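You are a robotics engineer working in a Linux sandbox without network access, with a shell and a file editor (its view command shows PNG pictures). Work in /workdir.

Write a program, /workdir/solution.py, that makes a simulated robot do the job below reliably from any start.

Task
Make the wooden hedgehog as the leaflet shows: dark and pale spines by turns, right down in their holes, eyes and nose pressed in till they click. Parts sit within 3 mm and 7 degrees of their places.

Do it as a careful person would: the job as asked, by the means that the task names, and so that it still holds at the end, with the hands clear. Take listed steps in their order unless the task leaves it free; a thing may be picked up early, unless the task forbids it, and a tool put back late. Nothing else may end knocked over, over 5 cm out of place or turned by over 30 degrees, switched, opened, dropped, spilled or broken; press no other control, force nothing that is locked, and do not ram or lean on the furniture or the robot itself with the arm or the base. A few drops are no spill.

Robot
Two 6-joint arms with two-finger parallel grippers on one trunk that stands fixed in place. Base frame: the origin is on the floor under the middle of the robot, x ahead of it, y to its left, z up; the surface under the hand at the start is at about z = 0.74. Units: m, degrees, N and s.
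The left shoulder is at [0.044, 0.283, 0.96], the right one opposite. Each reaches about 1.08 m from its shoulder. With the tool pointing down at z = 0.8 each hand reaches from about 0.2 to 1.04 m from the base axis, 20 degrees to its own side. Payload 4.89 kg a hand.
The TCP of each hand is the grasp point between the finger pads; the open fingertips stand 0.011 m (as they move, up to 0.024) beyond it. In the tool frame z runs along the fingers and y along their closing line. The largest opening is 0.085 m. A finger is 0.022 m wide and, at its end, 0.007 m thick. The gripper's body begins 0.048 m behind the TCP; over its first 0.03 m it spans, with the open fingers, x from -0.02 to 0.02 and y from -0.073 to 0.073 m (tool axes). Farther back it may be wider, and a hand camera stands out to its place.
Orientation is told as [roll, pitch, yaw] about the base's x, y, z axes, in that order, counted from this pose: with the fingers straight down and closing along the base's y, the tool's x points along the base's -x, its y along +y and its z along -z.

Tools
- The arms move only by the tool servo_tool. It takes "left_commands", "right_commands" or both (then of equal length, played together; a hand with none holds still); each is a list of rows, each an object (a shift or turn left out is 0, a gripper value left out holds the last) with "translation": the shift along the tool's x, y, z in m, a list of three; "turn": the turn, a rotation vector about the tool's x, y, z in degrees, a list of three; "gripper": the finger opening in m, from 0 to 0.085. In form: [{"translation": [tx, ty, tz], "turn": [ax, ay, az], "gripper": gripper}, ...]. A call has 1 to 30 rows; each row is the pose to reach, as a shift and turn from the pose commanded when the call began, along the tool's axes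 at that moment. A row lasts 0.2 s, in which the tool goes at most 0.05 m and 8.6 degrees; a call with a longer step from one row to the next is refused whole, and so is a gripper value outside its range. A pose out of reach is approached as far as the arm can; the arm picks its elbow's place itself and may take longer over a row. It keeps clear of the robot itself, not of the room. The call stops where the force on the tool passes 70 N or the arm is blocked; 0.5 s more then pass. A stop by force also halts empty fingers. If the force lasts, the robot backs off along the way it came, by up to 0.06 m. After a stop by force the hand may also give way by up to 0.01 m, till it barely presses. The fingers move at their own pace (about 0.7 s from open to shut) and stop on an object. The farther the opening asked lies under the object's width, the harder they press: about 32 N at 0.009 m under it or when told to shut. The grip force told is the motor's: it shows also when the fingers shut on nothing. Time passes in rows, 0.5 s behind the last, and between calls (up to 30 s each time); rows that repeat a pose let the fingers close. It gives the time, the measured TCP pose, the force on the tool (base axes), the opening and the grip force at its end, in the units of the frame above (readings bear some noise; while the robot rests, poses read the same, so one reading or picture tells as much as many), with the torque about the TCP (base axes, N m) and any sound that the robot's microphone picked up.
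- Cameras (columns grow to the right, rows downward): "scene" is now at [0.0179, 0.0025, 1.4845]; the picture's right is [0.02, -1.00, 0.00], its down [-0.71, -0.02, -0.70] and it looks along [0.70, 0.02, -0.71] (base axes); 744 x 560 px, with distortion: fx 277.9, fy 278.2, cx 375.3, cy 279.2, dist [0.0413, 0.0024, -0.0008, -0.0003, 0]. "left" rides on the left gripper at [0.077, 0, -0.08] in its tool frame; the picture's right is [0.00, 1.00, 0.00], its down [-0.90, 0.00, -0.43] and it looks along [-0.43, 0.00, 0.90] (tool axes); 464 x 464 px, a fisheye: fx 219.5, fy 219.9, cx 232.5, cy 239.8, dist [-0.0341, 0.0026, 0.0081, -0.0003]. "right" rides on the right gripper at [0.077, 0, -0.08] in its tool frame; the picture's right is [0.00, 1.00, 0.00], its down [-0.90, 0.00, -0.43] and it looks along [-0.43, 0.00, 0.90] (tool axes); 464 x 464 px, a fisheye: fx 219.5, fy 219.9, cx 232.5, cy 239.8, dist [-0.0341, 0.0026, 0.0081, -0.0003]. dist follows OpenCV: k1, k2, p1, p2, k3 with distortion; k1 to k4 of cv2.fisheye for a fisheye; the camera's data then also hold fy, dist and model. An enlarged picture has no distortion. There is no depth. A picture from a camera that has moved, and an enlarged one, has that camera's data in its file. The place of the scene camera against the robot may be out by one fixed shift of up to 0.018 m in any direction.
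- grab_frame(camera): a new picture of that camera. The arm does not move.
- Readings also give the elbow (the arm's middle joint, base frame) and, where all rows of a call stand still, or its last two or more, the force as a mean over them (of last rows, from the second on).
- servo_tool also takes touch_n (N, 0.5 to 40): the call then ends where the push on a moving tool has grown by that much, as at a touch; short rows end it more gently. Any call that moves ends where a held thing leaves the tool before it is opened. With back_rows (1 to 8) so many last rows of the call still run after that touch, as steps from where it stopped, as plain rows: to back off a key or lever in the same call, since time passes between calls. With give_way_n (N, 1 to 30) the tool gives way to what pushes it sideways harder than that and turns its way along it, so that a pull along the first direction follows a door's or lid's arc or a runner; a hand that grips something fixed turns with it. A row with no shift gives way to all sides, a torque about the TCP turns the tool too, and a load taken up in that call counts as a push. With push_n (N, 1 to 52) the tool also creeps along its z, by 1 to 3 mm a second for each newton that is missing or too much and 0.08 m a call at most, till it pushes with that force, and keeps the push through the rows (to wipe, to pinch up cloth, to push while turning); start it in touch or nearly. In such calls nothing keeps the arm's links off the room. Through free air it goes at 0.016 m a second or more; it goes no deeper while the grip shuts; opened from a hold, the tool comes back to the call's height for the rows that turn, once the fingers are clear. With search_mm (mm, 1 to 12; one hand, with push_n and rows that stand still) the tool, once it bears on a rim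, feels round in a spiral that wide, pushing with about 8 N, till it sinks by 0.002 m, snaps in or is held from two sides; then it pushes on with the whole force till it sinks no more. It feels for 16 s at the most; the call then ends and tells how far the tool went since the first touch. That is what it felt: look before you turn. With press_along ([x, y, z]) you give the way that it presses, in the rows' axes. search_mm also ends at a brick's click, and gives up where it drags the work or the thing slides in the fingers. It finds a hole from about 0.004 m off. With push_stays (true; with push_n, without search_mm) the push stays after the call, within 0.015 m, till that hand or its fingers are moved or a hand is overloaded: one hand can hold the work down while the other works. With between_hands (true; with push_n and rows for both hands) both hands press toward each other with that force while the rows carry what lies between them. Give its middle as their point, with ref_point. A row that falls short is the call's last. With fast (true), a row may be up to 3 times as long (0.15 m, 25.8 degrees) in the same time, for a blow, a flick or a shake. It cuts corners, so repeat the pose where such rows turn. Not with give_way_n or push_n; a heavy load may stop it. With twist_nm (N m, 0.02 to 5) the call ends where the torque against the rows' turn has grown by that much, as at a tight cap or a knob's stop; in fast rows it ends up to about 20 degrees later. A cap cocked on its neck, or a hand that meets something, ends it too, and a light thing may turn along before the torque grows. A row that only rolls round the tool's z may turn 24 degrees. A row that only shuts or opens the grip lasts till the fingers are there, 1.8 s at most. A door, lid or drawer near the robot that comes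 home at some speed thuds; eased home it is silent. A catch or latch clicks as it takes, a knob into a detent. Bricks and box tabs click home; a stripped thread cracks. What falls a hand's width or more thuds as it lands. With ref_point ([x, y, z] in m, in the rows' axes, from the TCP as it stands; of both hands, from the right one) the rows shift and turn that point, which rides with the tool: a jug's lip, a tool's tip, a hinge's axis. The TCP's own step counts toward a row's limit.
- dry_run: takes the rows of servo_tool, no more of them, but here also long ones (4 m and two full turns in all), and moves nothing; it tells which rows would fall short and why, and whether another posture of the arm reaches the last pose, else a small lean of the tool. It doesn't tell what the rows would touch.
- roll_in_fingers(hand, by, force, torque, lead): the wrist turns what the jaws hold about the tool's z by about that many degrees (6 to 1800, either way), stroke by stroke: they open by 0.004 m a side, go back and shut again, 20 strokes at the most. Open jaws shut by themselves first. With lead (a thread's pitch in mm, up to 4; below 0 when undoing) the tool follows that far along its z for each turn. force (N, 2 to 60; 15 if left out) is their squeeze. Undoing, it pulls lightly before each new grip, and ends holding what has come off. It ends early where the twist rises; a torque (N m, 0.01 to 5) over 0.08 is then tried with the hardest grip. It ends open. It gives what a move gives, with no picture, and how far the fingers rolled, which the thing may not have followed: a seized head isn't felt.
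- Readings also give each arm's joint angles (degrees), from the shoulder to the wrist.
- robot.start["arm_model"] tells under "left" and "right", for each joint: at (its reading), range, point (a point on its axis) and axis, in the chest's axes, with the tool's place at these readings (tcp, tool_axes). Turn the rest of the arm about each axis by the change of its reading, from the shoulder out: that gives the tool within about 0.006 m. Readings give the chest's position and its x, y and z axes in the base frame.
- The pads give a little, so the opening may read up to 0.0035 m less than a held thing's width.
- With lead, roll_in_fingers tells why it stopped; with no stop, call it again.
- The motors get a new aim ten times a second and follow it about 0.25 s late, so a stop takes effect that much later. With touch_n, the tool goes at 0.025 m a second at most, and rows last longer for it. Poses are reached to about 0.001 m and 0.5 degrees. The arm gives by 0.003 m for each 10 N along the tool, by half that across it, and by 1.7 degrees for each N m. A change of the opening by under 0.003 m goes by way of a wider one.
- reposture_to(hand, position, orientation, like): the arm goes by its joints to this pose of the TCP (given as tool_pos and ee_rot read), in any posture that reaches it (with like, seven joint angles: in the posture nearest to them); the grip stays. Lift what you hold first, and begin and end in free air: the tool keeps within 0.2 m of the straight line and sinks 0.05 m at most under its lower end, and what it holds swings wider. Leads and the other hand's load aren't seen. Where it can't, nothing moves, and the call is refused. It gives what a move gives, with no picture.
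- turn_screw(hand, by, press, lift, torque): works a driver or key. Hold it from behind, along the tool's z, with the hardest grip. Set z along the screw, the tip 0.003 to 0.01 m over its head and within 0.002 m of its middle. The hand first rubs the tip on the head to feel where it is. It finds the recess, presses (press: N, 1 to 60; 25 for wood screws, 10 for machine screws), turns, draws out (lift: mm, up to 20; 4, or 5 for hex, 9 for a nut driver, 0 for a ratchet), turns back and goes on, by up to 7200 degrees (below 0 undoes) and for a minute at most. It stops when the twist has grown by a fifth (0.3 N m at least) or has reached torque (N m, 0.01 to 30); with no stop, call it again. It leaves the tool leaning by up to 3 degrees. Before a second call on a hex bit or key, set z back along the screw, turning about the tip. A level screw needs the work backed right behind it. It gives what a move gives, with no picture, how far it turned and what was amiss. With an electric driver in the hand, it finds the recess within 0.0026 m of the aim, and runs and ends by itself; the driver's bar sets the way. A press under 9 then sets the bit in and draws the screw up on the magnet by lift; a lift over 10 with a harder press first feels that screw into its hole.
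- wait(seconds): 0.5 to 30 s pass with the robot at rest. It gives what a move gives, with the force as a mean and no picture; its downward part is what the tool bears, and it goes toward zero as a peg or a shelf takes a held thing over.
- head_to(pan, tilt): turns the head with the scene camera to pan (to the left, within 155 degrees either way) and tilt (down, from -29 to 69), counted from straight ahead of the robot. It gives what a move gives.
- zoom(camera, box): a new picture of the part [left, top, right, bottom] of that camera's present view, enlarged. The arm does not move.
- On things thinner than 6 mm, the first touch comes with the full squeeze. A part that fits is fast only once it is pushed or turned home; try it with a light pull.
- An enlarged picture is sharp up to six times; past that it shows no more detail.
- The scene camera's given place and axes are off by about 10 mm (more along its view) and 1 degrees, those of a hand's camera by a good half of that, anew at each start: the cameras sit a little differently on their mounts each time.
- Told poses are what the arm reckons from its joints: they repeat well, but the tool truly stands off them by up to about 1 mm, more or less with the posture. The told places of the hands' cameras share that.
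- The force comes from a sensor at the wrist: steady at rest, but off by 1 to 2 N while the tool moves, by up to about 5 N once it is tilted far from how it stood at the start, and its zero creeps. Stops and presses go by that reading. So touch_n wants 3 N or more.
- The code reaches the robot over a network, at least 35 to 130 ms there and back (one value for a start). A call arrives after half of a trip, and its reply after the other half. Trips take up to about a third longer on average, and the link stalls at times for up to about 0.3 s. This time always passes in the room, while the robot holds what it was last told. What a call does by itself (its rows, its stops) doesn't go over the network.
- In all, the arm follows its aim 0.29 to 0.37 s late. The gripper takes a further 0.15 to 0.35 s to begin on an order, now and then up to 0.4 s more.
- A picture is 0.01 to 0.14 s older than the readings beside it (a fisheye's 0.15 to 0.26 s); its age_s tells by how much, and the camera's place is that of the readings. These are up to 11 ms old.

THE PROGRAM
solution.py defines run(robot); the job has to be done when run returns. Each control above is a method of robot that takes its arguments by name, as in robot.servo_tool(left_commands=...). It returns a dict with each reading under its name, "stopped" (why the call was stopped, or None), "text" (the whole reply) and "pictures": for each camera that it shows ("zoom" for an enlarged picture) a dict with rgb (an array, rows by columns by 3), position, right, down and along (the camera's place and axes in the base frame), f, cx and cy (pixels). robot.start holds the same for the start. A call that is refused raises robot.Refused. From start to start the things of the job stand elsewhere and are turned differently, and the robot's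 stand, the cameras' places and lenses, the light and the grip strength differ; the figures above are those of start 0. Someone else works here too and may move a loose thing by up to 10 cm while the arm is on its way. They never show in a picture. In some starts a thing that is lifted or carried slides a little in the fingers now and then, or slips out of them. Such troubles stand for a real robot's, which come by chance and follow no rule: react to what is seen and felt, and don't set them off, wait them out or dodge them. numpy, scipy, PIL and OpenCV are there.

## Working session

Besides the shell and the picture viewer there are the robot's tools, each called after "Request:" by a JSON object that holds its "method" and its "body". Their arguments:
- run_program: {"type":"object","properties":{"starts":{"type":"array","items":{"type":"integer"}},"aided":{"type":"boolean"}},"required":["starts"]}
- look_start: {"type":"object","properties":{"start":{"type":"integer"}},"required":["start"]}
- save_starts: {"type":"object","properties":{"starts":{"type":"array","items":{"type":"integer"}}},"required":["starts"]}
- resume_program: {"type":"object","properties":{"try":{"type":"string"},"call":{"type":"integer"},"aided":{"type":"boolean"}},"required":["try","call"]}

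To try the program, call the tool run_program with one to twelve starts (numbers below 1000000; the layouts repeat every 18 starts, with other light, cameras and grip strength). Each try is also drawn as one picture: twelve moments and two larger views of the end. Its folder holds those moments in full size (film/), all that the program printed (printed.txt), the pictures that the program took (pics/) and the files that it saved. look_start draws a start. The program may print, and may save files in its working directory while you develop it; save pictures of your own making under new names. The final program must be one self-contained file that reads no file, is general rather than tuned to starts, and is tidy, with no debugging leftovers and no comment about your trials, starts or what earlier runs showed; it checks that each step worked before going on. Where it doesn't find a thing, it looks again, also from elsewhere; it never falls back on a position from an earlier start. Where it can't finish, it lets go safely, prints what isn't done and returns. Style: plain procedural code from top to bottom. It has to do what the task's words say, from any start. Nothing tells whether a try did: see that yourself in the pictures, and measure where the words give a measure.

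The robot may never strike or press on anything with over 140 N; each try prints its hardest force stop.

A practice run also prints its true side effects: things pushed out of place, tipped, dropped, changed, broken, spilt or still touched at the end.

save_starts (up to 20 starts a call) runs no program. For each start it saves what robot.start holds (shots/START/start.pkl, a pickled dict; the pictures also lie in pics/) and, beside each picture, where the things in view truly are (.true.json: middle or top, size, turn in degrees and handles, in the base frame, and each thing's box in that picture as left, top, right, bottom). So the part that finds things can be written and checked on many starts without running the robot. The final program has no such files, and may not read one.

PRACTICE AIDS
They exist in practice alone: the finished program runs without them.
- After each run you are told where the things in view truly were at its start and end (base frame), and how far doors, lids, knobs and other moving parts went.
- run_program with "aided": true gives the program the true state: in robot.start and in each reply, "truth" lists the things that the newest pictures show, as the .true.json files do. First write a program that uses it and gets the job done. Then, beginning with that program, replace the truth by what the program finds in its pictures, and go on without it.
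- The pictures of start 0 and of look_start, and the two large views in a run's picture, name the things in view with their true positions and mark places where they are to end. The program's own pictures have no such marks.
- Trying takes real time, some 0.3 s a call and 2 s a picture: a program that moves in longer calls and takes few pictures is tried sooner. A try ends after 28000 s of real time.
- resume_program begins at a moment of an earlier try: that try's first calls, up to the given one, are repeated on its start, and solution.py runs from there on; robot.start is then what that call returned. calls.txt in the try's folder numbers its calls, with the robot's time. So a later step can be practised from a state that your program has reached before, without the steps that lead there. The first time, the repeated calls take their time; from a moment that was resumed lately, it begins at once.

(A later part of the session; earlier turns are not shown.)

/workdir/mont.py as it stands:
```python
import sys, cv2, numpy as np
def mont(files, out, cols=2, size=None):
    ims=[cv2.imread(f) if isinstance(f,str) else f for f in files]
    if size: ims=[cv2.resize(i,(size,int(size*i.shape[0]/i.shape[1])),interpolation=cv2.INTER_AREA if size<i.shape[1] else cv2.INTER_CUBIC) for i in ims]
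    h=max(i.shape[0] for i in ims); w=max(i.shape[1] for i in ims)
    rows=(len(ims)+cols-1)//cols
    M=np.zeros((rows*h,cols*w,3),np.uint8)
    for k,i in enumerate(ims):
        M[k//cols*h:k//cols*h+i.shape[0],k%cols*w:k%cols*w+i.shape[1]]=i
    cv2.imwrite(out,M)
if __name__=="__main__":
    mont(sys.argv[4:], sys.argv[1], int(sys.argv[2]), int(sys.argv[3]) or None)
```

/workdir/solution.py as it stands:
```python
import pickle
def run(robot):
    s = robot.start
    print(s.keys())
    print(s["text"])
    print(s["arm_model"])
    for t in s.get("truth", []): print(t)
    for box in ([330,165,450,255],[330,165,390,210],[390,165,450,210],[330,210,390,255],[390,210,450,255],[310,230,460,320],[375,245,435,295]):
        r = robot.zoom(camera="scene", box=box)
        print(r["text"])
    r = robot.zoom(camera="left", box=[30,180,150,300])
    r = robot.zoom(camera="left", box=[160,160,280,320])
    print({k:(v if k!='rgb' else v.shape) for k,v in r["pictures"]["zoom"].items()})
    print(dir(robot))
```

View /tmp/m.png

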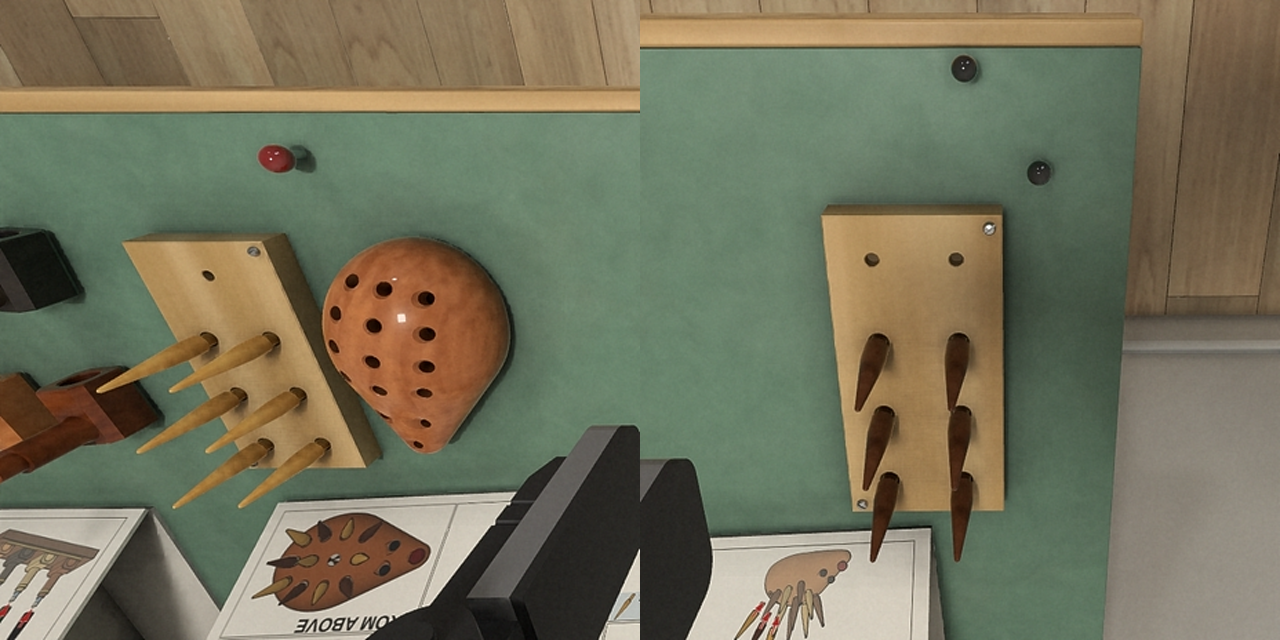

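```bash
cd /workdir; python3 - <<'EOF'
import json,glob,pickle
for s in range(18):
    T={}
    for c in ['scene','left','right']:
        for t in json.load(open(f'/workdir/shots/{s}/pics/000_{c}.true.json'))['things']:
            T[(t['name'],tuple(t['centre']))]=t
    st=pickle.load(open(f'/workdir/shots/{s}/start.pkl','rb'))
    print('---',s, st['left_tool_pos'], st['right_tool_pos'], st['head pan, tilt'])
    for n in ['hedgehog body','walnut spine','maple spine','glass eye','glass nose']:
        L=[t for k,t in T.items() if k[0]==n]
        if not L: print('  no',n); continue
        print(' ',n,len(L),L[0]['size'],L[0]['foot_top_z'],[(t['centre'][:2],t['yaw'],t['tilt']) for t in L] if 'spine' not in n else (L[0]['centre'][:2],L[-1]['centre'][:2]))
    o=[k for k in T if k[0] not in ['hedgehog body','walnut spine','maple spine','glass eye','glass nose']]
    if o: print(o)
import cv2
from mont import mont
ims=[]
for s in range(18):
    st=pickle.load(open(f'/workdir/shots/{s}/start.pkl','rb'))
    ims.append(st['pictures']['scene']['rgb'][150:400,200:550,::-1].copy())
mont(ims,'/tmp/m.png',4,420)
EOF
python3 mont.py /tmp/m2.png 2 0 runs/002_start0/pics/00{2,3,4,5}_zoom.png
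```

```text
--- 0 [0.6284, 0.219, 1.036] [0.6113, -0.368, 1.0235] [1.4, 45.6]
  hedgehog body 1 [0.163, 0.098, 0.06] [0.74, 0.8] [([0.754, -0.083], 164.0, 0)]
  walnut spine 6 [0.012, 0.012, 0.076] [0.744, 0.82] ([0.74, 0.195], [0.824, 0.155])
  maple spine 6 [0.012, 0.012, 0.076] [0.744, 0.82] ([0.74, -0.175], [0.824, -0.215])
  glass eye 2 [0.012, 0.012, 0.02] [0.74, 0.76] [([0.609, 0.201], -90.0, 0), ([0.655, 0.234], -125.0, 0)]
  glass nose 1 [0.016, 0.016, 0.025] [0.74, 0.765] [([0.625, -0.123], -25.0, 0)]
--- 1 [0.513, 0.2261, 1.0316] [0.6281, -0.3181, 1.0789] [-7.7, 33.6]
  hedgehog body 1 [0.163, 0.098, 0.06] [0.74, 0.8] [([0.812, 0.041], -85.0, 0)]
  walnut spine 6 [0.012, 0.012, 0.076] [0.744, 0.82] ([0.79, 0.245], [0.874, 0.205])
  maple spine 6 [0.012, 0.012, 0.076] [0.744, 0.82] ([0.79, -0.125], [0.874, -0.165])
  glass eye 2 [0.012, 0.012, 0.02] [0.74, 0.76] [([0.704, 0.267], 161.0, 0), ([0.672, 0.257], 156.0, 0)]
  glass nose 1 [0.016, 0.016, 0.025] [0.74, 0.765] [([0.689, -0.044], -6.0, 0)]
--- 2 [0.5249, 0.1976, 1.1025] [0.5483, -0.2824, 1.0024] [1.6, 35.4]
  hedgehog body 1 [0.163, 0.098, 0.06] [0.74, 0.8] [([0.721, -0.044], 66.0, 0)]
  walnut spine 6 [0.012, 0.012, 0.076] [0.744, 0.82] ([0.74, 0.145], [0.824, 0.105])
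  maple spine 6 [0.012, 0.012, 0.076] [0.744, 0.82] ([0.74, -0.225], [0.824, -0.265])
  glass eye 2 [0.012, 0.012, 0.02] [0.74, 0.76] [([0.654, 0.209], -105.0, 0), ([0.646, 0.087], -21.0, 0)]
  glass nose 1 [0.016, 0.016, 0.025] [0.74, 0.765] [([0.617, -0.168], 43.0, 0)]
--- 3 [0.5348, 0.1679, 1.0619] [0.5872, -0.3663, 1.0266] [-5.0, 44.6]
  hedgehog body 1 [0.163, 0.098, 0.06] [0.74, 0.8] [([0.773, -0.095], 3.0, 0)]
  walnut spine 6 [0.012, 0.012, 0.076] [0.744, 0.82] ([0.74, 0.145], [0.824, 0.105])
  maple spine 6 [0.012, 0.012, 0.076] [0.744, 0.82] ([0.74, -0.225], [0.824, -0.265])
  glass eye 2 [0.012, 0.012, 0.02] [0.74, 0.76] [([0.65, 0.121], -132.0, 0), ([0.694, 0.062], 99.0, 0)]
  glass nose 1 [0.016, 0.016, 0.025] [0.74, 0.765] [([0.661, -0.134], -74.0, 0)]
--- 4 [0.585, 0.2072, 1.0688] [0.7072, -0.3128, 1.0298] [1.4, 45.2]
  hedgehog body 1 [0.163, 0.098, 0.06] [0.74, 0.8] [([0.722, 0.009], 173.0, 0)]
  walnut spine 6 [0.012, 0.012, 0.076] [0.744, 0.82] ([0.74, 0.195], [0.824, 0.155])
  maple spine 6 [0.012, 0.012, 0.076] [0.744, 0.82] ([0.74, -0.175], [0.824, -0.215])
  glass eye 2 [0.012, 0.012, 0.02] [0.74, 0.76] [([0.614, 0.242], -117.0, 0), ([0.648, 0.147], 165.0, 0)]
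  glass nose 1 [0.016, 0.016, 0.025] [0.74, 0.765] [([0.647, -0.138], 144.0, 0)]
--- 5 [0.642, 0.3419, 1.0426] [0.5334, -0.1721, 1.0381] [5.6, 43.9]
  hedgehog body 1 [0.163, 0.098, 0.06] [0.74, 0.8] [([0.757, 0.055], 88.0, 0)]
  walnut spine 6 [0.012, 0.012, 0.076] [0.744, 0.82] ([0.79, 0.245], [0.874, 0.205])
  maple spine 6 [0.012, 0.012, 0.076] [0.744, 0.82] ([0.79, -0.125], [0.874, -0.165])
  no glass eye
  glass nose 1 [0.016, 0.016, 0.025] [0.74, 0.765] [([0.697, -0.127], -97.0, 0)]
[('bog oak bowl', (0.742, -0.264, 0.78)), ('olive bowl', (0.747, -0.334, 0.78))]
--- 6 [0.513, 0.2255, 1.0658] [0.5002, -0.2526, 1.0766] [4.3, 39.7]
  hedgehog body 1 [0.163, 0.098, 0.06] [0.74, 0.8] [([0.79, -0.019], 34.0, 0)]
  walnut spine 6 [0.012, 0.012, 0.076] [0.744, 0.82] ([0.79, 0.195], [0.874, 0.155])
  maple spine 6 [0.012, 0.012, 0.076] [0.744, 0.82] ([0.79, -0.175], [0.874, -0.215])
  no glass eye
  glass nose 1 [0.016, 0.016, 0.025] [0.74, 0.765] [([0.712, -0.132], -46.0, 0)]
[('bog oak bowl', (0.742, -0.314, 0.78)), ('olive bowl', (0.747, -0.384, 0.78))]
--- 7 [0.5589, 0.2413, 1.0655] [0.7013, -0.2968, 1.0383] [15.3, 46.2]
  hedgehog body 1 [0.163, 0.098, 0.06] [0.74, 0.8] [([0.757, 0.012], -160.0, 0)]
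  walnut spine 6 [0.012, 0.012, 0.076] [0.744, 0.82] ([0.79, 0.195], [0.874, 0.155])
  maple spine 6 [0.012, 0.012, 0.076] [0.744, 0.82] ([0.79, -0.175], [0.874, -0.215])
  glass eye 2 [0.012, 0.012, 0.02] [0.74, 0.76] [([0.71, 0.198], -21.0, 0), ([0.68, 0.25], 128.0, 0)]
  glass nose 1 [0.016, 0.016, 0.025] [0.74, 0.765] [([0.75, -0.14], 157.0, 0)]
--- 8 [0.6613, 0.2852, 1.0179] [0.5238, -0.1986, 1.0841] [-1.1, 43.8]
  hedgehog body 1 [0.163, 0.098, 0.06] [0.74, 0.8] [([0.835, -0.015], -84.0, 0)]
  walnut spine 6 [0.012, 0.012, 0.076] [0.744, 0.82] ([0.79, 0.195], [0.874, 0.155])
  maple spine 6 [0.012, 0.012, 0.076] [0.744, 0.82] ([0.79, -0.175], [0.874, -0.215])
  glass eye 1 [0.012, 0.012, 0.02] [0.735, 0.754] [([0.748, 0.274], -8.0, 77)]
  glass nose 1 [0.016, 0.016, 0.025] [0.74, 0.765] [([0.665, -0.134], -143.0, 0)]
[('bog oak bowl', (0.742, -0.314, 0.78))]
--- 9 [0.5457, 0.1295, 1.0713] [0.6109, -0.385, 1.0461] [-10.1, 45.6]
  hedgehog body 1 [0.163, 0.098, 0.06] [0.74, 0.8] [([0.772, -0.041], -79.0, 0)]
  walnut spine 6 [0.012, 0.012, 0.076] [0.744, 0.82] ([0.74, 0.145], [0.824, 0.105])
  maple spine 6 [0.012, 0.012, 0.076] [0.744, 0.82] ([0.74, -0.225], [0.824, -0.265])
  glass eye 2 [0.012, 0.012, 0.02] [0.751, 0.771] [([0.696, 0.145], -90.0, 0), ([0.667, 0.0], -164.0, 0)]
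  glass nose 1 [0.016, 0.016, 0.025] [0.74, 0.765] [([0.673, -0.307], -103.0, 0)]
--- 10 [0.6205, 0.2521, 0.9993] [0.5116, -0.2293, 1.0988] [-4.9, 39.8]
  hedgehog body 1 [0.163, 0.098, 0.06] [0.74, 0.8] [([0.716, -0.021], -100.0, 0)]
  walnut spine 6 [0.012, 0.012, 0.076] [0.744, 0.82] ([0.74, 0.195], [0.824, 0.155])
  maple spine 6 [0.012, 0.012, 0.076] [0.744, 0.82] ([0.74, -0.175], [0.824, -0.215])
  glass eye 2 [0.012, 0.012, 0.02] [0.74, 0.76] [([0.629, 0.183], -177.0, 0), ([0.7, 0.123], 7.0, 79)]
  glass nose 1 [0.016, 0.016, 0.025] [0.74, 0.765] [([0.623, -0.148], -138.0, 0)]
--- 11 [0.5132, 0.2255, 1.0721] [0.6127, -0.2269, 1.0694] [5.1, 46.1]
  hedgehog body 1 [0.163, 0.098, 0.06] [0.74, 0.8] [([0.723, 0.004], -32.0, 0)]
  walnut spine 6 [0.012, 0.012, 0.076] [0.744, 0.82] ([0.74, 0.195], [0.824, 0.155])
  maple spine 6 [0.012, 0.012, 0.076] [0.744, 0.82] ([0.74, -0.175], [0.824, -0.215])
  glass eye 2 [0.012, 0.012, 0.02] [0.74, 0.76] [([0.623, 0.226], 8.0, 0), ([0.676, 0.273], 118.0, 0)]
  glass nose 1 [0.016, 0.016, 0.025] [0.74, 0.765] [([0.628, -0.117], -32.0, 0)]
--- 12 [0.5382, 0.1596, 1.0613] [0.7091, -0.2647, 1.0117] [-3.3, 46.1]
  hedgehog body 1 [0.163, 0.098, 0.06] [0.74, 0.8] [([0.744, 0.011], 6.0, 0)]
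  walnut spine 6 [0.012, 0.012, 0.076] [0.744, 0.82] ([0.74, 0.195], [0.824, 0.155])
  maple spine 6 [0.012, 0.012, 0.076] [0.744, 0.82] ([0.74, -0.175], [0.824, -0.215])
  glass eye 2 [0.012, 0.012, 0.02] [0.74, 0.76] [([0.601, 0.194], 54.0, 0), ([0.646, 0.172], -153.0, 0)]
  glass nose 1 [0.016, 0.016, 0.025] [0.74, 0.765] [([0.716, -0.085], -150.0, 0)]
--- 13 [0.6994, 0.2821, 1.0117] [0.53, -0.3273, 1.1002] [2.0, 43.9]
  hedgehog body 1 [0.163, 0.098, 0.06] [0.74, 0.8] [([0.831, -0.107], -111.0, 0)]
  walnut spine 6 [0.012, 0.012, 0.076] [0.744, 0.82] ([0.79, 0.145], [0.874, 0.105])
  maple spine 6 [0.012, 0.012, 0.076] [0.744, 0.82] ([0.79, -0.225], [0.874, -0.265])
  glass eye 2 [0.012, 0.012, 0.02] [0.74, 0.76] [([0.656, 0.141], -144.0, 0), ([0.76, 0.223], -143.0, 78)]
  glass nose 1 [0.016, 0.016, 0.025] [0.74, 0.765] [([0.7, -0.174], -127.0, 0)]
--- 14 [0.5415, 0.1431, 1.0036] [0.654, -0.3431, 1.048] [-7.7, 44.6]
  hedgehog body 1 [0.163, 0.098, 0.06] [0.74, 0.8] [([0.718, 0.004], 132.0, 0)]
  walnut spine 6 [0.012, 0.012, 0.076] [0.744, 0.82] ([0.74, 0.195], [0.824, 0.155])
  maple spine 6 [0.012, 0.012, 0.076] [0.744, 0.82] ([0.74, -0.175], [0.824, -0.215])
  glass eye 2 [0.012, 0.012, 0.02] [0.74, 0.76] [([0.663, 0.243], 83.0, 0), ([0.636, 0.159], -168.0, 0)]
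  glass nose 1 [0.016, 0.016, 0.025] [0.74, 0.765] [([0.665, -0.266], 61.0, 0)]
--- 15 [0.3927, 0.6059, 1.0193] [0.664, -0.3601, 1.035] [2.1, 44.9]
  hedgehog body 1 [0.163, 0.098, 0.06] [0.74, 0.8] [([0.741, 0.053], 26.0, 0)]
  walnut spine 6 [0.012, 0.012, 0.076] [0.744, 0.82] ([0.74, 0.195], [0.824, 0.155])
  maple spine 6 [0.012, 0.012, 0.076] [0.744, 0.82] ([0.74, -0.175], [0.824, -0.215])
  glass eye 2 [0.012, 0.012, 0.02] [0.74, 0.76] [([0.651, 0.207], -42.0, 0), ([0.606, 0.224], -41.0, 0)]
  glass nose 1 [0.016, 0.016, 0.025] [0.74, 0.765] [([0.63, -0.237], 164.0, 0)]
--- 16 [0.5267, 0.1921, 1.051] [0.6243, -0.3358, 1.0785] [1.3, 36.3]
  hedgehog body 1 [0.163, 0.098, 0.06] [0.74, 0.8] [([0.791, 0.066], 13.0, 0)]
  walnut spine 6 [0.012, 0.012, 0.076] [0.744, 0.82] ([0.79, 0.195], [0.874, 0.155])
  maple spine 6 [0.012, 0.012, 0.076] [0.744, 0.82] ([0.79, -0.175], [0.874, -0.215])
  glass eye 2 [0.012, 0.012, 0.02] [0.74, 0.76] [([0.735, 0.257], -175.0, 0), ([0.659, 0.126], -159.0, 0)]
  glass nose 1 [0.016, 0.016, 0.025] [0.74, 0.765] [([0.716, -0.128], -175.0, 0)]
--- 17 [0.519, 0.2095, 1.0821] [0.6358, -0.4229, 1.017] [-8.4, 45.6]
  hedgehog body 1 [0.163, 0.098, 0.06] [0.74, 0.8] [([0.802, -0.078], -156.0, 0)]
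  walnut spine 6 [0.012, 0.012, 0.076] [0.744, 0.82] ([0.79, 0.145], [0.874, 0.105])
  maple spine 6 [0.012, 0.012, 0.076] [0.744, 0.82] ([0.79, -0.225], [0.874, -0.265])
  glass eye 2 [0.012, 0.012, 0.02] [0.74, 0.76] [([0.667, 0.145], 33.0, 0), ([0.706, 0.105], 176.0, 79)]
  glass nose 1 [0.016, 0.016, 0.025] [0.74, 0.765] [([0.712, -0.243], 91.0, 0)]
```

View /tmp/m.png

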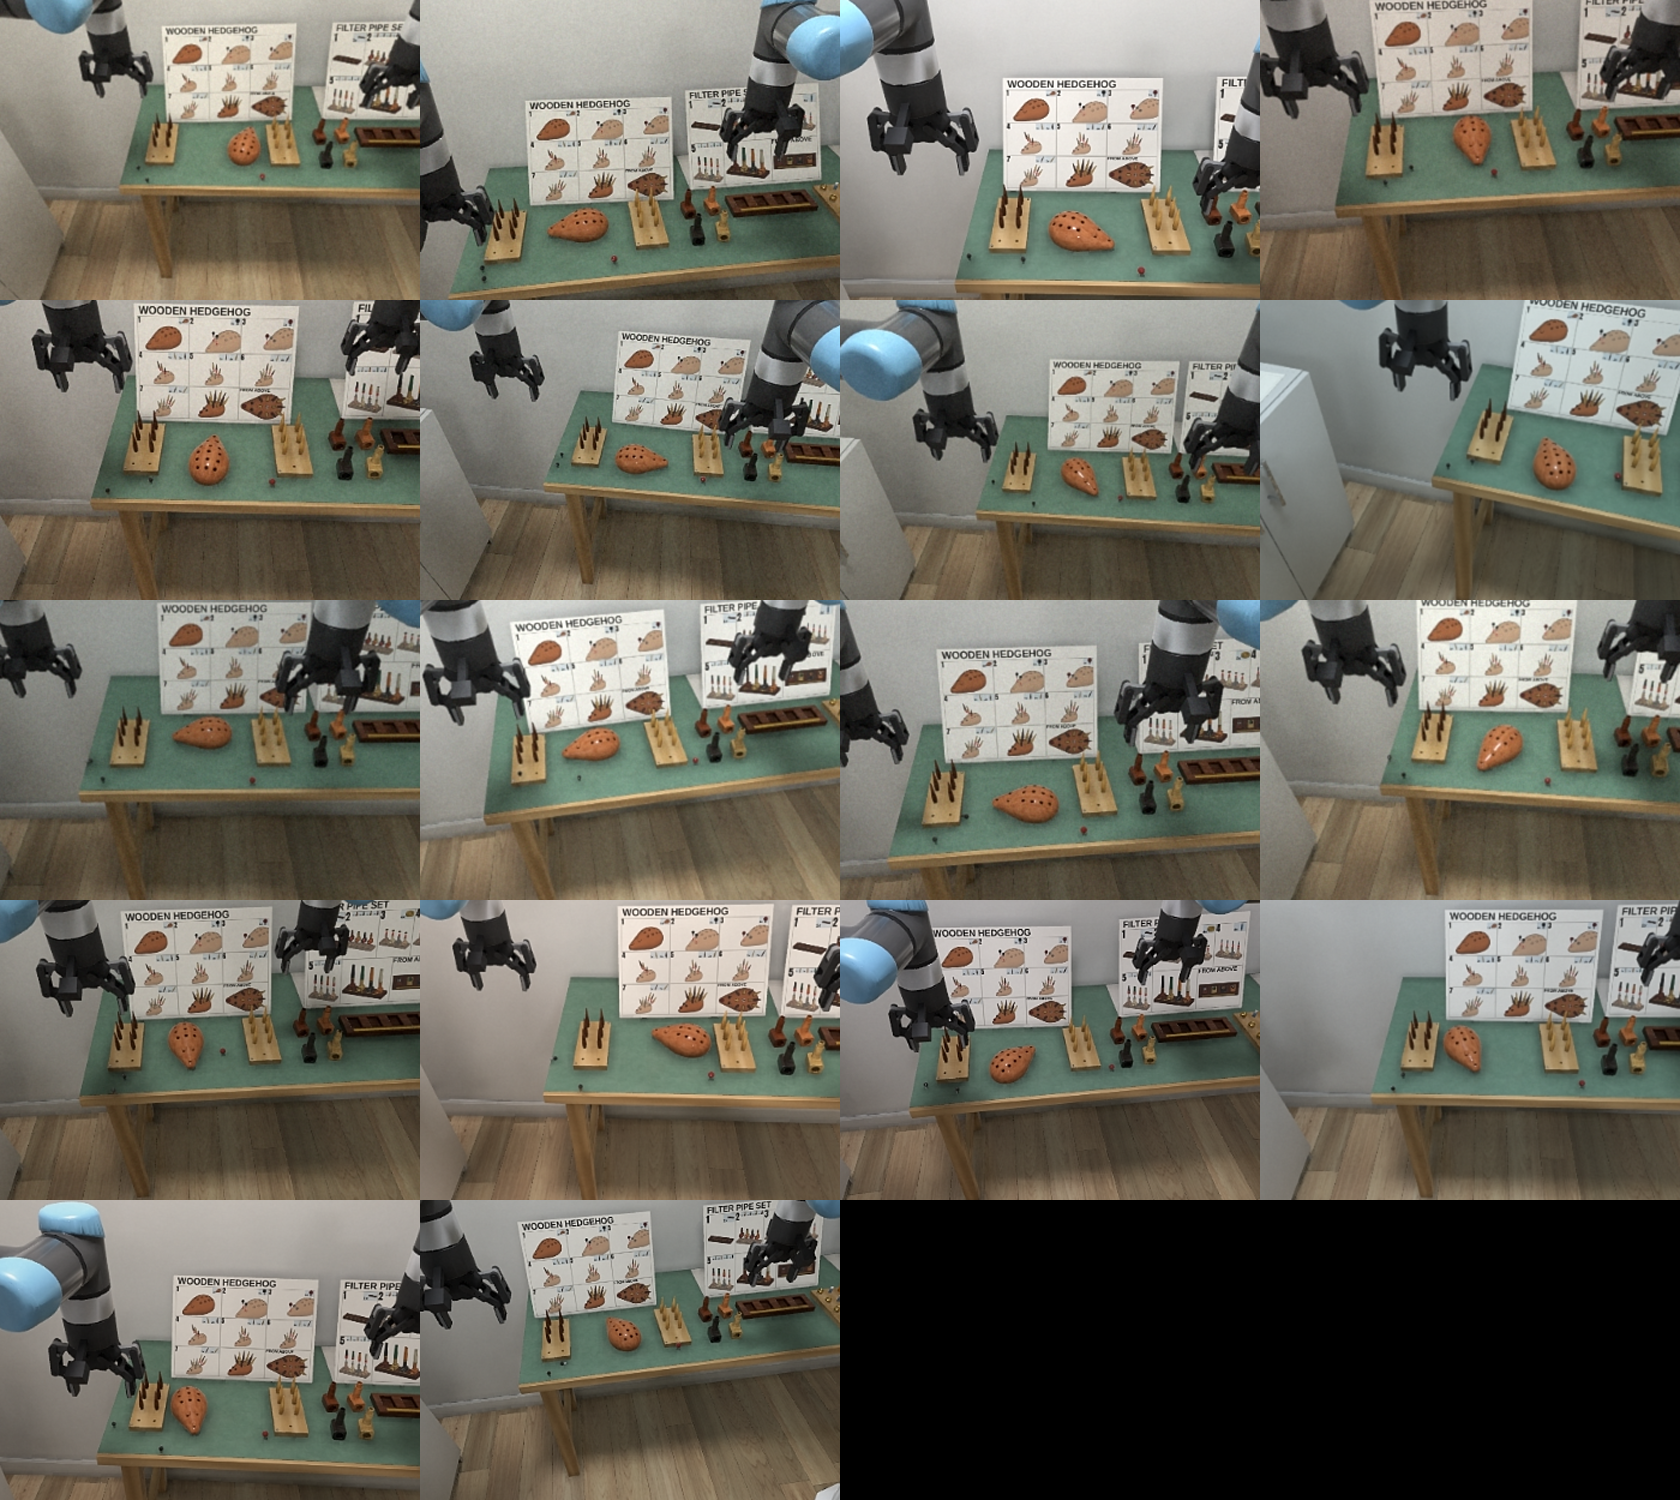

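View /tmp/m2.png

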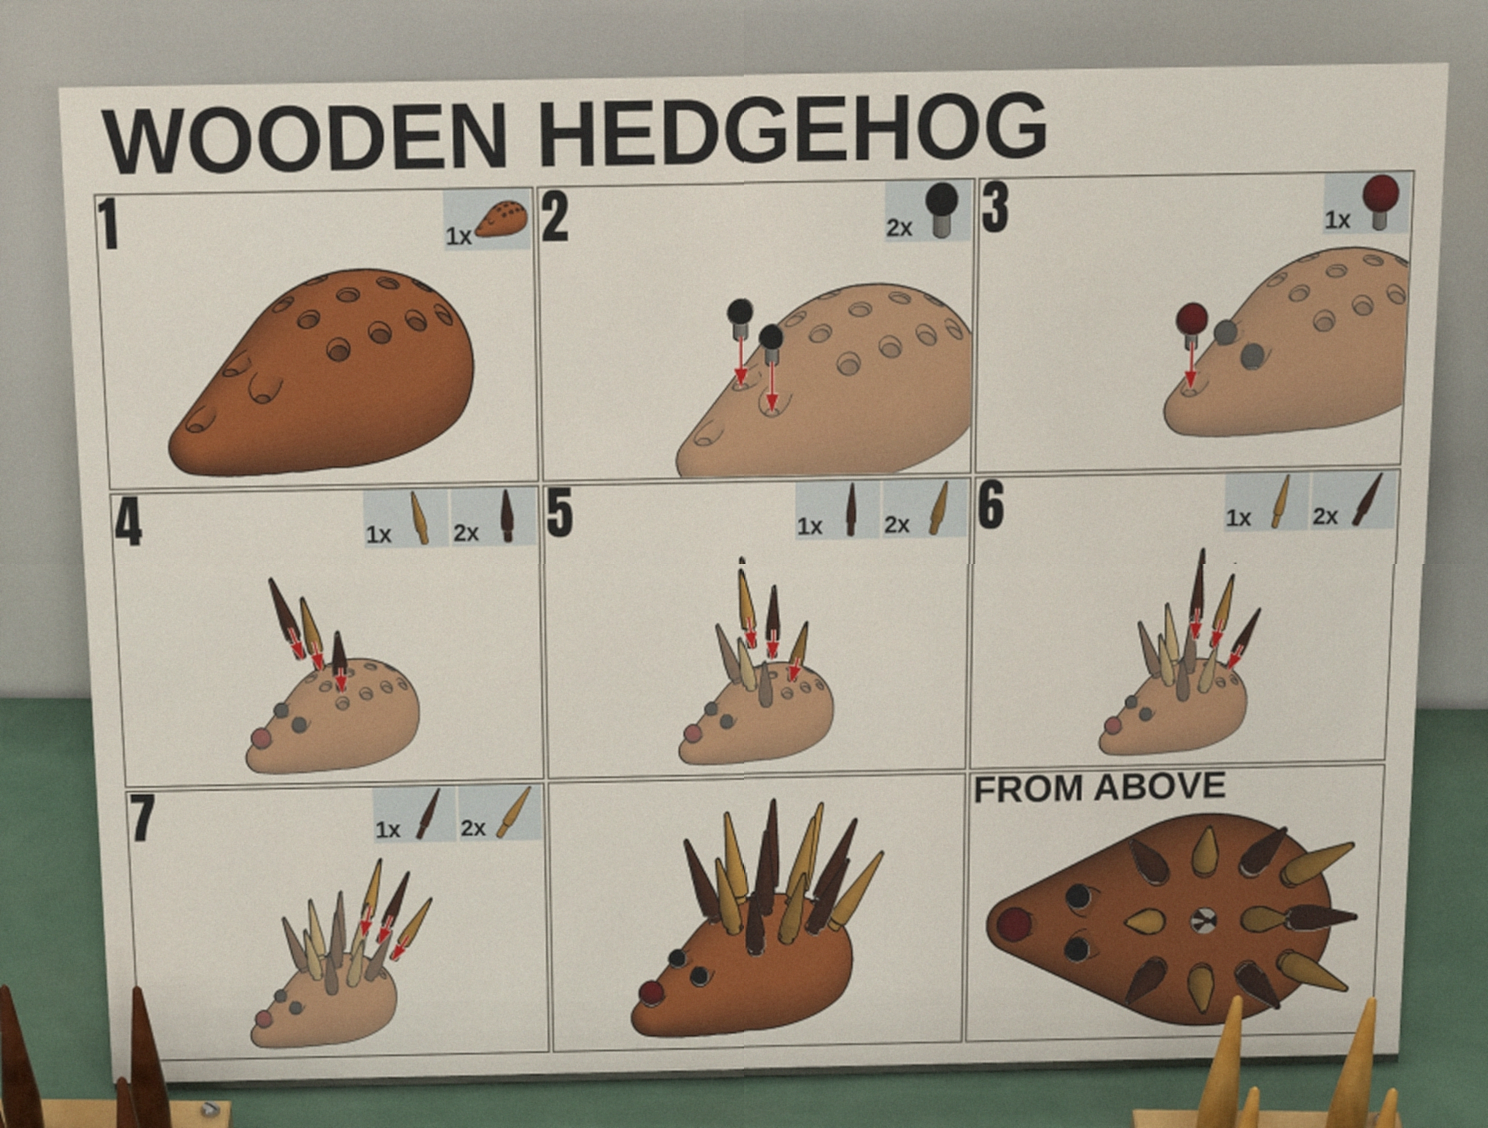

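```bash
cd /workdir; mkdir -p dev; cat > dev/base.py <<'EOF'
import time, pickle
import numpy as np
import cv2
from scipy.spatial.transform import Rotation as Rot

DOWN = np.diag([-1.0, 1.0, -1.0])
np.set_printoptions(precision=4, suppress=True, linewidth=160)
S = {}

def rv(v):
    return Rot.from_rotvec(np.asarray(v, float), degrees=True).as_matrix()

def ori(yaw=0, pitch=0, roll=0):
    return Rot.from_euler("xyz", [roll, pitch, yaw], degrees=True).as_matrix() @ DOWN

def pose(h):
    r = S["r"]
    e = r[h + "_ee_rot"]
    return np.array(r[h + "_tool_pos"]), ori(e[2], e[1], e[0])

def init(robot):
    S["robot"] = robot
    S["r"] = robot.start
    S["log"] = []
    S["cam"] = {}
    for h in ("left", "right"):
        if h in robot.start.get("pictures", {}):
            c = robot.start["pictures"][h]
            S["cam"][h] = {k: v for k, v in c.items() if k != "rgb"}

CAM_P = np.array([0.077, 0, -0.08])
_a = np.radians(25.6)
CAM_R = np.array([[0, 1, 0], [-np.cos(_a), 0, -np.sin(_a)], [-np.sin(_a), 0, np.cos(_a)]]).T

def servo(h, rows, **kw):
    t = time.time()
    r = S["robot"].servo_tool(**{h + "_commands": rows}, **kw)
    S["r"] = r
    S["dt"] = time.time() - t
    return r

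def show(h, tag=""):
    r = S["r"]
    extra = [l for l in r["text"].split("\n") if not l.startswith(("left_", "right_", "time", "chest", "head"))]
    print(tag, "t=%.1f" % r["time"], r[h + "_tool_pos"], r[h + "_ee_rot"], "F", r[h + "_ft_force"], "T", r[h + "_wrist_torque"], "w", r[h + "_grip_width"], r[h + "_grasp_force"], r["stopped"], extra)

def go(h, p, R=None, grip=None, step=0.04, turn=8.0, **kw):
    while True:
        p0, R0 = pose(h)
        if R is None: R = R0
        d = R0.T @ (np.asarray(p) - p0)
        w = Rot.from_matrix(R0.T @ R).as_rotvec(degrees=True)
        n = int(max(1, np.ceil(np.linalg.norm(d) / step), np.ceil(np.linalg.norm(w) / turn)))
        rows = []
        for i in range(1, min(n, 30) + 1):
            row = {"translation": (d * i / n).tolist(), "turn": (w * i / n).tolist()}
            if grip is not None: row["gripper"] = grip
            rows.append(row)
        r = servo(h, rows, **kw)
        if n <= 30 or r["stopped"]:
            return r

def grip(h, w):
    return servo(h, [{"gripper": w}])

def fish(h, X):
    c = S["cam"][h]
    p, R = pose(h)
    q = (np.atleast_2d(X) - (p + R @ CAM_P)) @ (R @ CAM_R)
    rho = np.hypot(q[:, 0], q[:, 1]) + 1e-12
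    th = np.arctan2(rho, q[:, 2])
    k = c["dist"]
    td = th * (1 + k[0] * th**2 + k[1] * th**4 + k[2] * th**6 + k[3] * th**8)
    return np.c_[c["cx"] + c["f"] * td * q[:, 0] / rho, c["cy"] + c["fy"] * td * q[:, 1] / rho], np.linalg.norm(q, axis=1)

def shot(h, X, radius, tag=""):
    uv, d = fish(h, X)
    half = max(30, S["cam"][h]["f"] * np.arctan(radius / d[0]))
    box = [uv[0, 0] - half, uv[0, 1] - half, uv[0, 0] + half, uv[0, 1] + half]
    r = S["robot"].zoom(camera=h, box=[int(round(b)) for b in box])
    z = dict(r["pictures"]["zoom"])
    z.update(tag=tag, hand=h, pose=pose(h), poses={k: pose(k) for k in ("left", "right")}, truth=r.get("truth"), box=box, read={k: v for k, v in S["r"].items() if k not in ("pictures", "arm_model")})
    S["log"].append(z)
    return z

def aim(h, X, dist, R, **kw):
    Rc = R @ CAM_R
    return go(h, np.asarray(X) - Rc[:, 2] * dist - R @ CAM_P, R, **kw)

def save():
    pickle.dump(S["log"], open("log.pkl", "wb"))

def truth(name, r=None):
    r = r or S["robot"].start
    return [t for t in r["truth"] if t["name"] == name]
EOF
cat > dev/e1.py <<'EOF'
def run(robot):
    init(robot)
    B = np.array(truth("hedgehog body")[0]["centre"])
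    go("right", [0.55, -0.35, 1.05])
    print(S["r"]["text"], S["r"].keys(), S["r"]["pictures"].keys(), S["dt"])
    h = "left"
    for yaw, pitch, d in [(0,0,.24),(0,20,.24),(0,-25,.24),(-45,-10,.24),(-90,0,.24),(-90,-25,.24),(-135,10,.24),(-90,22,.24),(45,-10,.24),(90,0,.24),(90,25,.24),(135,10,.24),(170,5,.24)]:
        aim(h, B, d, ori(yaw, pitch))
        show(h, (yaw, pitch, S["dt"]))
        print(S["r"]["left_joint angles"])
        t=time.time()
        shot(h, B, 0.092, "body")
        print("shot", time.time()-t)
        shot(h, B + [0.02, 0, 0.025], 0.045, "back")
        shot(h, B + [-0.055, 0, 0.0], 0.035, "face")
    save()
EOF
cat dev/base.py dev/e1.py > solution.py
```

```text
(no output)
```

Request:
{"method": "run_program", "body": {"starts": [12], "aided": true}}

```text
start 12: the program ran to its end; ended at 33 s after 53 calls; force stops 0; side effects: none; picture: runs/003_start12/film.png
truly, at the start (base frame, m): hedgehog body middle [0.744, 0.011, 0.77], turned 6.0 degrees; walnut spine middle [0.74, 0.195, 0.782], turned -90.0 degrees; maple spine middle [0.74, -0.175, 0.782], turned -90.0 degrees; walnut spine middle [0.74, 0.155, 0.782], turned -90.0 degrees; maple spine middle [0.74, -0.215, 0.782], turned -90.0 degrees; walnut spine middle [0.782, 0.195, 0.782], turned -90.0 degrees; maple spine middle [0.782, -0.175, 0.782], turned -90.0 degrees; walnut spine middle [0.782, 0.155, 0.782], turned -90.0 degrees; maple spine middle [0.782, -0.215, 0.782], turned -90.0 degrees; walnut spine middle [0.824, 0.195, 0.782], turned -90.0 degrees; maple spine middle [0.824, -0.175, 0.782], turned -90.0 degrees; walnut spine middle [0.824, 0.155, 0.782], turned -90.0 degrees; maple spine middle [0.824, -0.215, 0.782], turned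 -90.0 degrees; glass eye middle [0.601, 0.194, 0.75], turned 54.0 degrees; glass eye middle [0.646, 0.172, 0.75], turned -153.0 degrees; glass nose middle [0.716, -0.085, 0.752], turned -150.0 degrees
truly, at the end (base frame, m): hedgehog body middle [0.744, 0.011, 0.77], turned 6.0 degrees; walnut spine middle [0.74, 0.195, 0.782], turned -90.0 degrees; maple spine middle [0.74, -0.175, 0.782], turned -90.0 degrees; walnut spine middle [0.74, 0.155, 0.782], turned -90.0 degrees; maple spine middle [0.74, -0.215, 0.782], turned -90.0 degrees; walnut spine middle [0.782, 0.195, 0.782], turned -90.0 degrees; maple spine middle [0.782, -0.175, 0.782], turned -90.0 degrees; walnut spine middle [0.782, 0.155, 0.782], turned -90.0 degrees; maple spine middle [0.782, -0.215, 0.782], turned -90.0 degrees; walnut spine middle [0.824, 0.195, 0.782], turned -90.0 degrees; maple spine middle [0.824, -0.175, 0.782], turned -90.0 degrees; walnut spine middle [0.824, 0.155, 0.782], turned -90.0 degrees; maple spine middle [0.824, -0.215, 0.782], turned -90.0 degrees; glass eye middle [0.601, 0.194, 0.75], turned 54.0 degrees; glass eye middle [0.646, 0.172, 0.75], turned -153.0 degrees; glass nose middle [0.716, -0.085, 0.752], turned -150.0 degrees
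3 0.1 None ["left joints allow a turn about the tool's z of: [100.0, -240.0]"]
[19.4, 44.5, 0.0, 62.6, 107.0, 90.0, -70.5]
shot 1.3315284252166748
(-90, -25, 2.009207248687744) t=14.7 [0.7439, 0.0931, 0.8838] [0.1, -24.6, -89.9] F [-0.3, -0.4, 0.6] T [0.08, -0.07, 0.03] w 0.0853 0.1 None ["left joints allow a turn about the tool's z of: [90.0, -250.0]"]
[7.6, 38.9, 0.0, 80.7, 123.1, 65.7, -81.6]
shot 1.0270590782165527
(-135, 10, 1.6728739738464355) t=17.4 [0.7462, 0.0129, 0.909] [0.2, 9.8, -135.3] F [-0.1, 0.4, -0.3] T [-0.03, -0.03, -0.01] w 0.0853 0.0 None ["left joints allow a turn about the tool's z of: [60.0, -280.0]"]
[23.8, 45.4, 0.0, 62.0, 111.2, 99.0, -111.8]
shot 0.9973077774047852
(-90, 22, 1.2777225971221924) t=19.7 [0.7434, -0.0152, 0.9062] [-0.1, 22.3, -90.0] F [-0.1, 0.7, -0.2] T [-0.07, 0.0, 0.01] w 0.0853 0.1 None ["left joints allow a turn about the tool's z of: [110.0, -230.0]"]
[28.7, 58.9, 0.0, 35.4, 83.1, 109.4, -59.4]
shot 1.3070380687713623
(45, -10, 3.307664155960083) t=24.4 [0.7094, -0.0241, 0.8999] [-0.1, -10.0, 45.2] F [0.3, 0.7, 0.2] T [-0.1, 0.04, 0.01] w 0.0853 0.1 None ["left joints allow a turn about the tool's z of: [240.0, -100.0]"]
[27.5, 44.6, 0.0, 64.8, 112.5, 99.5, 72.4]
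shot 1.0809640884399414
(90, 0, 1.7014358043670654) t=26.8 [0.7437, -0.0161, 0.9059] [0.2, 0.0, 90.0] F [-0.1, -0.3, 0.1] T [0.04, -0.01, 0.03] w 0.0853 0.0 None ["left joints allow a turn about the tool's z of: [280.0, -60.0]"]
[23.0, 48.7, 0.0, 54.9, 103.4, 89.9, 113.0]
shot 0.9112308025360107
(90, 25, 1.2082078456878662) t=28.7 [0.7444, 0.0444, 0.9055] [-0.1, 25.1, 89.9] F [0.0, -0.3, 0.7] T [0.07, -0.01, 0.01] w 0.0853 0.1 None ["left joints allow a turn about the tool's z of: [270.0, -70.0]"]
[11.3, 39.8, 0.0, 76.1, 121.2, 65.5, 102.4]
shot 1.0891733169555664
(135, 10, 1.8232815265655518) t=31.0 [0.7452, 0.0093, 0.908] [-0.1, 10.0, 134.9] F [0.0, 0.7, 0.2] T [-0.08, 0.01, -0.02] w 0.0853 0.1 None ["left joints allow a turn about the tool's z of: [330.0, -20.0]"]
[20.0, 41.8, 0.0, 70.1, 121.0, 85.9, 155.2]
shot 1.5815985202789307
(170, 5, 1.7494478225708008) t=32.9 [0.7541, 0.0112, 0.9087] [0.6, 7.2, 154.6] F [-0.4, 0.6, 0.1] T [-0.09, -0.06, 0.01] w 0.0853 0.0 None ['left hand out of reach, approached as far as the arm can: row 4 (row 4: joint 6 at its end (1 is at the shoulder); short by 0.003 m and 8.0 degrees)', "left joints allow a turn about the tool's z of: [350.0, 0.0]"]
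[20.6, 43.9, 0.0, 65.5, 116.5, 88.8, 175.2]
shot 0.9652538299560547
```

```bash
cd /workdir; ls runs/*12; cat runs/*12/printed.txt | cut -c1-260
```

```text
calls.txt
film
film.png
log.pkl
pics
printed.txt
solution.py
time: 1.8
left_tool_pos: [0.538, 0.1593, 1.0613]
left_ee_rot: [-0.1, 0.0, 0.1]
left_ft_force: [0.0, 0.0, 0.1]
left_wrist_torque: [0.0, 0.0, 0.01]
left_grip_width: 0.0853
left_grasp_force: 0.0
left_joint angles: [14.3, 5.9, 0.0, 95.8, 101.7, 89.9, 14.4]
left_elbow: [0.1011, 0.4019, 1.3832]
right_tool_pos: [0.5497, -0.3503, 1.0499]
right_ee_rot: [0.1, -0.2, 0.0]
right_ft_force: [0.0, 0.2, 0.1]
right_wrist_torque: [-0.02, 0.02, 0.0]
right_grip_width: 0.0853
right_grasp_force: 0.0
right_joint angles: [-7.7, -0.7, 0.0, 104.5, 104.0, 89.9, -7.7]
right_elbow: [0.056, -0.4121, 1.3848]
right joints allow a turn about the tool's z of: [180.0, -160.0]
chest position: [-0.0001, -0.0, 0.9602]
chest axes: [[1.0, -0.0001, 0.0001], [0.0001, 1.0, 0.0], [-0.0001, 0.0, 1.0]]
head pan, tilt: [-3.3, 46.1] dict_keys(['stopped', 'text', 'time', 'left_tool_pos', 'left_ee_rot', 'left_ft_force', 'left_wrist_torque', 'left_grip_width', 'left_grasp_force', 'left_joint angles', 'left_elbow', 'right_tool_pos', 'right_ee_rot', 'right_ft_force
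(0, 0, 1.6081616878509521) t=4.0 [0.7171, 0.0109, 0.9058] [0.1, 0.2, 0.1] F [-0.2, -0.6, 0.2] T [0.07, -0.02, 0.01] w 0.0853 0.0 None ["left joints allow a turn about the tool's z of: [190.0, -150.0]"]
[21.9, 43.1, 0.0, 65.0, 108.0, 90.0, 22.0]
shot 1.1509671211242676
(0, 20, 1.0634582042694092) t=5.8 [0.7656, 0.0113, 0.9076] [-0.2, 19.6, -0.1] F [0.0, -0.6, -0.1] T [0.09, 0.02, -0.03] w 0.0853 0.1 None ["left joints allow a turn about the tool's z of: [190.0, -150.0]"]
[18.7, 67.2, 0.0, 16.5, 65.1, 83.7, 17.6]
shot 1.4560654163360596
(0, -25, 1.4537935256958008) t=8.1 [0.6623, 0.0107, 0.8833] [0.1, -24.9, -0.1] F [-0.1, 1.2, 0.7] T [-0.15, 0.03, -0.07] w 0.0853 0.1 None ["left joints allow a turn about the tool's z of: [200.0, -150.0]"]
[27.4, 33.9, 0.0, 95.4, 151.6, 101.2, 25.0]
shot 0.9947080612182617
(-45, -10, 1.2355468273162842) t=10.4 [0.7085, 0.0465, 0.8995] [-0.2, -10.2, -45.0] F [-0.3, 0.1, 0.2] T [-0.03, -0.04, 0.0] w 0.0853 0.0 None ["left joints allow a turn about the tool's z of: [140.0, -200.0]"]
[18.1, 35.8, 0.0, 81.9, 126.8, 85.3, -26.6]
shot 0.9936666488647461
(-90, 0, 1.4205281734466553) t=12.8 [0.7439, 0.0373, 0.9057] [-0.1, 0.0, -89.9] F [0.2, 0.1, 0.2] T [-0.01, 0.04, -0.01] w 0.0853 0.1 None ["left joints allow a turn about the tool's z of: [100.0, -240.0]"]
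[19.4, 44.5, 0.0, 62.6, 107.0, 90.0, -70.5]
shot 1.3315284252166748
(-90, -25, 2.009207248687744) t=14.7 [0.7439, 0.0931, 0.8838] [0.1, -24.6, -89.9] F [-0.3, -0.4, 0.6] T [0.08, -0.07, 0.03] w 0.0853 0.1 None ["left joints allow a turn about the tool's z of: [90.0, -250.0]"]
[7.6, 38.9, 0.0, 80.7, 123.1, 65.7, -81.6]
shot 1.0270590782165527
(-135, 10, 1.6728739738464355) t=17.4 [0.7462, 0.0129, 0.909] [0.2, 9.8, -135.3] F [-0.1, 0.4, -0.3] T [-0.03, -0.03, -0.01] w 0.0853 0.0 None ["left joints allow a turn about the tool's z of: [60.0, -280.0]"]
[23.8, 45.4, 0.0, 62.0, 111.2, 99.0, -111.8]
shot 0.9973077774047852
(-90, 22, 1.2777225971221924) t=19.7 [0.7434, -0.0152, 0.9062] [-0.1, 22.3, -90.0] F [-0.1, 0.7, -0.2] T [-0.07, 0.0, 0.01] w 0.0853 0.1 None ["left joints allow a turn about the tool's z of: [110.0, -230.0]"]
[28.7, 58.9, 0.0, 35.4, 83.1, 109.4, -59.4]
shot 1.3070380687713623
(45, -10, 3.307664155960083) t=24.4 [0.7094, -0.0241, 0.8999] [-0.1, -10.0, 45.2] F [0.3, 0.7, 0.2] T [-0.1, 0.04, 0.01] w 0.0853 0.1 None ["left joints allow a turn about the tool's z of: [240.0, -100.0]"]
[27.5, 44.6, 0.0, 64.8, 112.5, 99.5, 72.4]
shot 1.0809640884399414
(90, 0, 1.7014358043670654) t=26.8 [0.7437, -0.0161, 0.9059] [0.2, 0.0, 90.0] F [-0.1, -0.3, 0.1] T [0.04, -0.01, 0.03] w 0.0853 0.0 None ["left joints allow a turn about the tool's z of: [280.0, -60.0]"]
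[23.0, 48.7, 0.0, 54.9, 103.4, 89.9, 113.0]
shot 0.9112308025360107
(90, 25, 1.2082078456878662) t=28.7 [0.7444, 0.0444, 0.9055] [-0.1, 25.1, 89.9] F [0.0, -0.3, 0.7] T [0.07, -0.01, 0.01] w 0.0853 0.1 None ["left joints allow a turn about the tool's z of: [270.0, -70.0]"]
[11.3, 39.8, 0.0, 76.1, 121.2, 65.5, 102.4]
shot 1.0891733169555664
(135, 10, 1.8232815265655518) t=31.0 [0.7452, 0.0093, 0.908] [-0.1, 10.0, 134.9] F [0.0, 0.7, 0.2] T [-0.08, 0.01, -0.02] w 0.0853 0.1 None ["left joints allow a turn about the tool's z of: [330.0, -20.0]"]
[20.0, 41.8, 0.0, 70.1, 121.0, 85.9, 155.2]
shot 1.5815985202789307
(170, 5, 1.7494478225708008) t=32.9 [0.7541, 0.0112, 0.9087] [0.6, 7.2, 154.6] F [-0.4, 0.6, 0.1] T [-0.09, -0.06, 0.01] w 0.0853 0.0 None ['left hand out of reach, approached as far as the arm can: row 4 (row 4: joint 6 at its end (1 is at the shoulder); shor
[20.6, 43.9, 0.0, 65.5, 116.5, 88.8, 175.2]
shot 0.9652538299560547
```

```bash
cd /workdir; ls runs/003_start12/pics | head -20; ls runs/003_start12/pics | wc -l; grep "head pan" runs/003_start12/printed.txt | cut -c260-; head -12 runs/003_start12/calls.txt | cut -c1-200; df -h /workdir /tmp; python3 - <<'EOF'
import pickle
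from mont import mont
L=pickle.load(open('runs/003_start12/log.pkl','rb'))
ims=[z['rgb'][:,:,::-1] for z in L]
mont([ims[i] for i in (3,4,5,6,7,8,15,16,17)],'/tmp/m.png',3)
for z in L[:3]: print({k:v for k,v in z.items() if k not in('rgb','truth','read','poses')})
print(L[0]['truth'][:2])
EOF
```

```text
000_left.json
000_left.png
000_right.json
000_right.png
000_scene.json
000_scene.png
003_zoom.json
003_zoom.png
004_zoom.json
004_zoom.png
005_zoom.json
005_zoom.png
008_zoom.json
008_zoom.png
009_zoom.json
009_zoom.png
010_zoom.json
010_zoom.png
012_zoom.json
012_zoom.png
84
e', 'right_wrist_torque', 'right_grip_width', 'right_grasp_force', 'right_joint angles', 'right_elbow', "right joints allow a turn about the tool's z of", 'chest position', 'chest axes', 'head pan, tilt', 'truth', 'pictures']) dict_keys([]) 1.6423892974853516
1 1.8 s servo_tool
2 4.0 s servo_tool
3 4.1 s zoom
4 4.2 s zoom
5 4.3 s zoom
6 5.8 s servo_tool
7 5.9 s zoom
8 6.0 s zoom
9 6.1 s zoom
10 8.1 s servo_tool
11 8.2 s zoom
12 8.3 s zoom
Filesystem      Size  Used Avail Use% Mounted on
/dev/vda        252G  1.5G   80G   2% /
/dev/vda        252G  1.5G   80G   2% /
{'position': array([0.6405, 0.0114, 0.9856]), 'right': array([-2.6e-03,  1.0e+00,  2.0e-04]), 'down': array([0.9036, 0.0023, 0.4284]), 'along': array([ 0.4284,  0.0013, -0.9036]), 'f': 568.3, 'cx': 231.8, 'cy': 229.6, 'age_s': 0.213, 'tag': 'body', 'hand': 'left', 'pose': (array([0.7171, 0.0109, 0.9058]), array([[-0.99999238, -0.00173923, -0.00349369],
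       [-0.00174532,  0.99999696,  0.00173923],
       [ 0.00349065,  0.00174532, -0.99999238]])), 'box': [np.float64(151.8690759977377), np.float64(160.18604051382545), np.float64(312.7942041041144), np.float64(321.1111686202021)]}
{'position': array([0.6405, 0.0114, 0.9858]), 'right': array([-2.6e-03,  1.0e+00, -6.0e-04]), 'down': array([0.9031, 0.0025, 0.4293]), 'along': array([ 4.293e-01,  6.000e-04, -9.031e-01]), 'f': 1120.0, 'cx': 234.5, 'cy': 76.3, 'age_s': 0.213, 'tag': 'back', 'hand': 'left', 'pose': (array([0.7171, 0.0109, 0.9058]), array([[-0.99999238, -0.00173923, -0.00349369],
       [-0.00174532,  0.99999696,  0.00173923],
       [ 0.00349065,  0.00174532, -0.99999238]])), 'box': [np.float64(189.4798443321432), np.float64(225.72742167231542), np.float64(275.1818950004443), np.float64(311.42947234061654)]}
{'position': array([0.6405, 0.0115, 0.9858]), 'right': array([-2.6e-03,  1.0e+00, -9.0e-04]), 'down': array([0.903 , 0.0027, 0.4297]), 'along': array([ 4.297e-01,  3.000e-04, -9.030e-01]), 'f': 1384.8, 'cx': 231.8, 'cy': 556.6, 'age_s': 0.223, 'tag': 'face', 'hand': 'left', 'pose': (array([0.7171, 0.0109, 0.9058]), array([[-0.99999238, -0.00173923, -0.00349369],
       [-0.00174532,  0.99999696,  0.00173923],
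       [ 0.00349065,  0.00174532, -0.99999238]])), 'box': [np.float64(198.0081118723554), np.float64(156.66504407172675), np.float64(266.816024751313), np.float64(225.47295695068436)]}
[{'name': 'hedgehog body', 'centre': [0.744, 0.011, 0.77], 'size': [0.163, 0.098, 0.06], 'yaw': 6.0, 'tilt': 0, 'foot_top_z': [0.74, 0.8]}, {'name': 'walnut spine', 'centre': [0.74, 0.195, 0.782], 'size': [0.012, 0.012, 0.076], 'yaw': -90.0, 'tilt': 0, 'foot_top_z': [0.744, 0.82]}]
```

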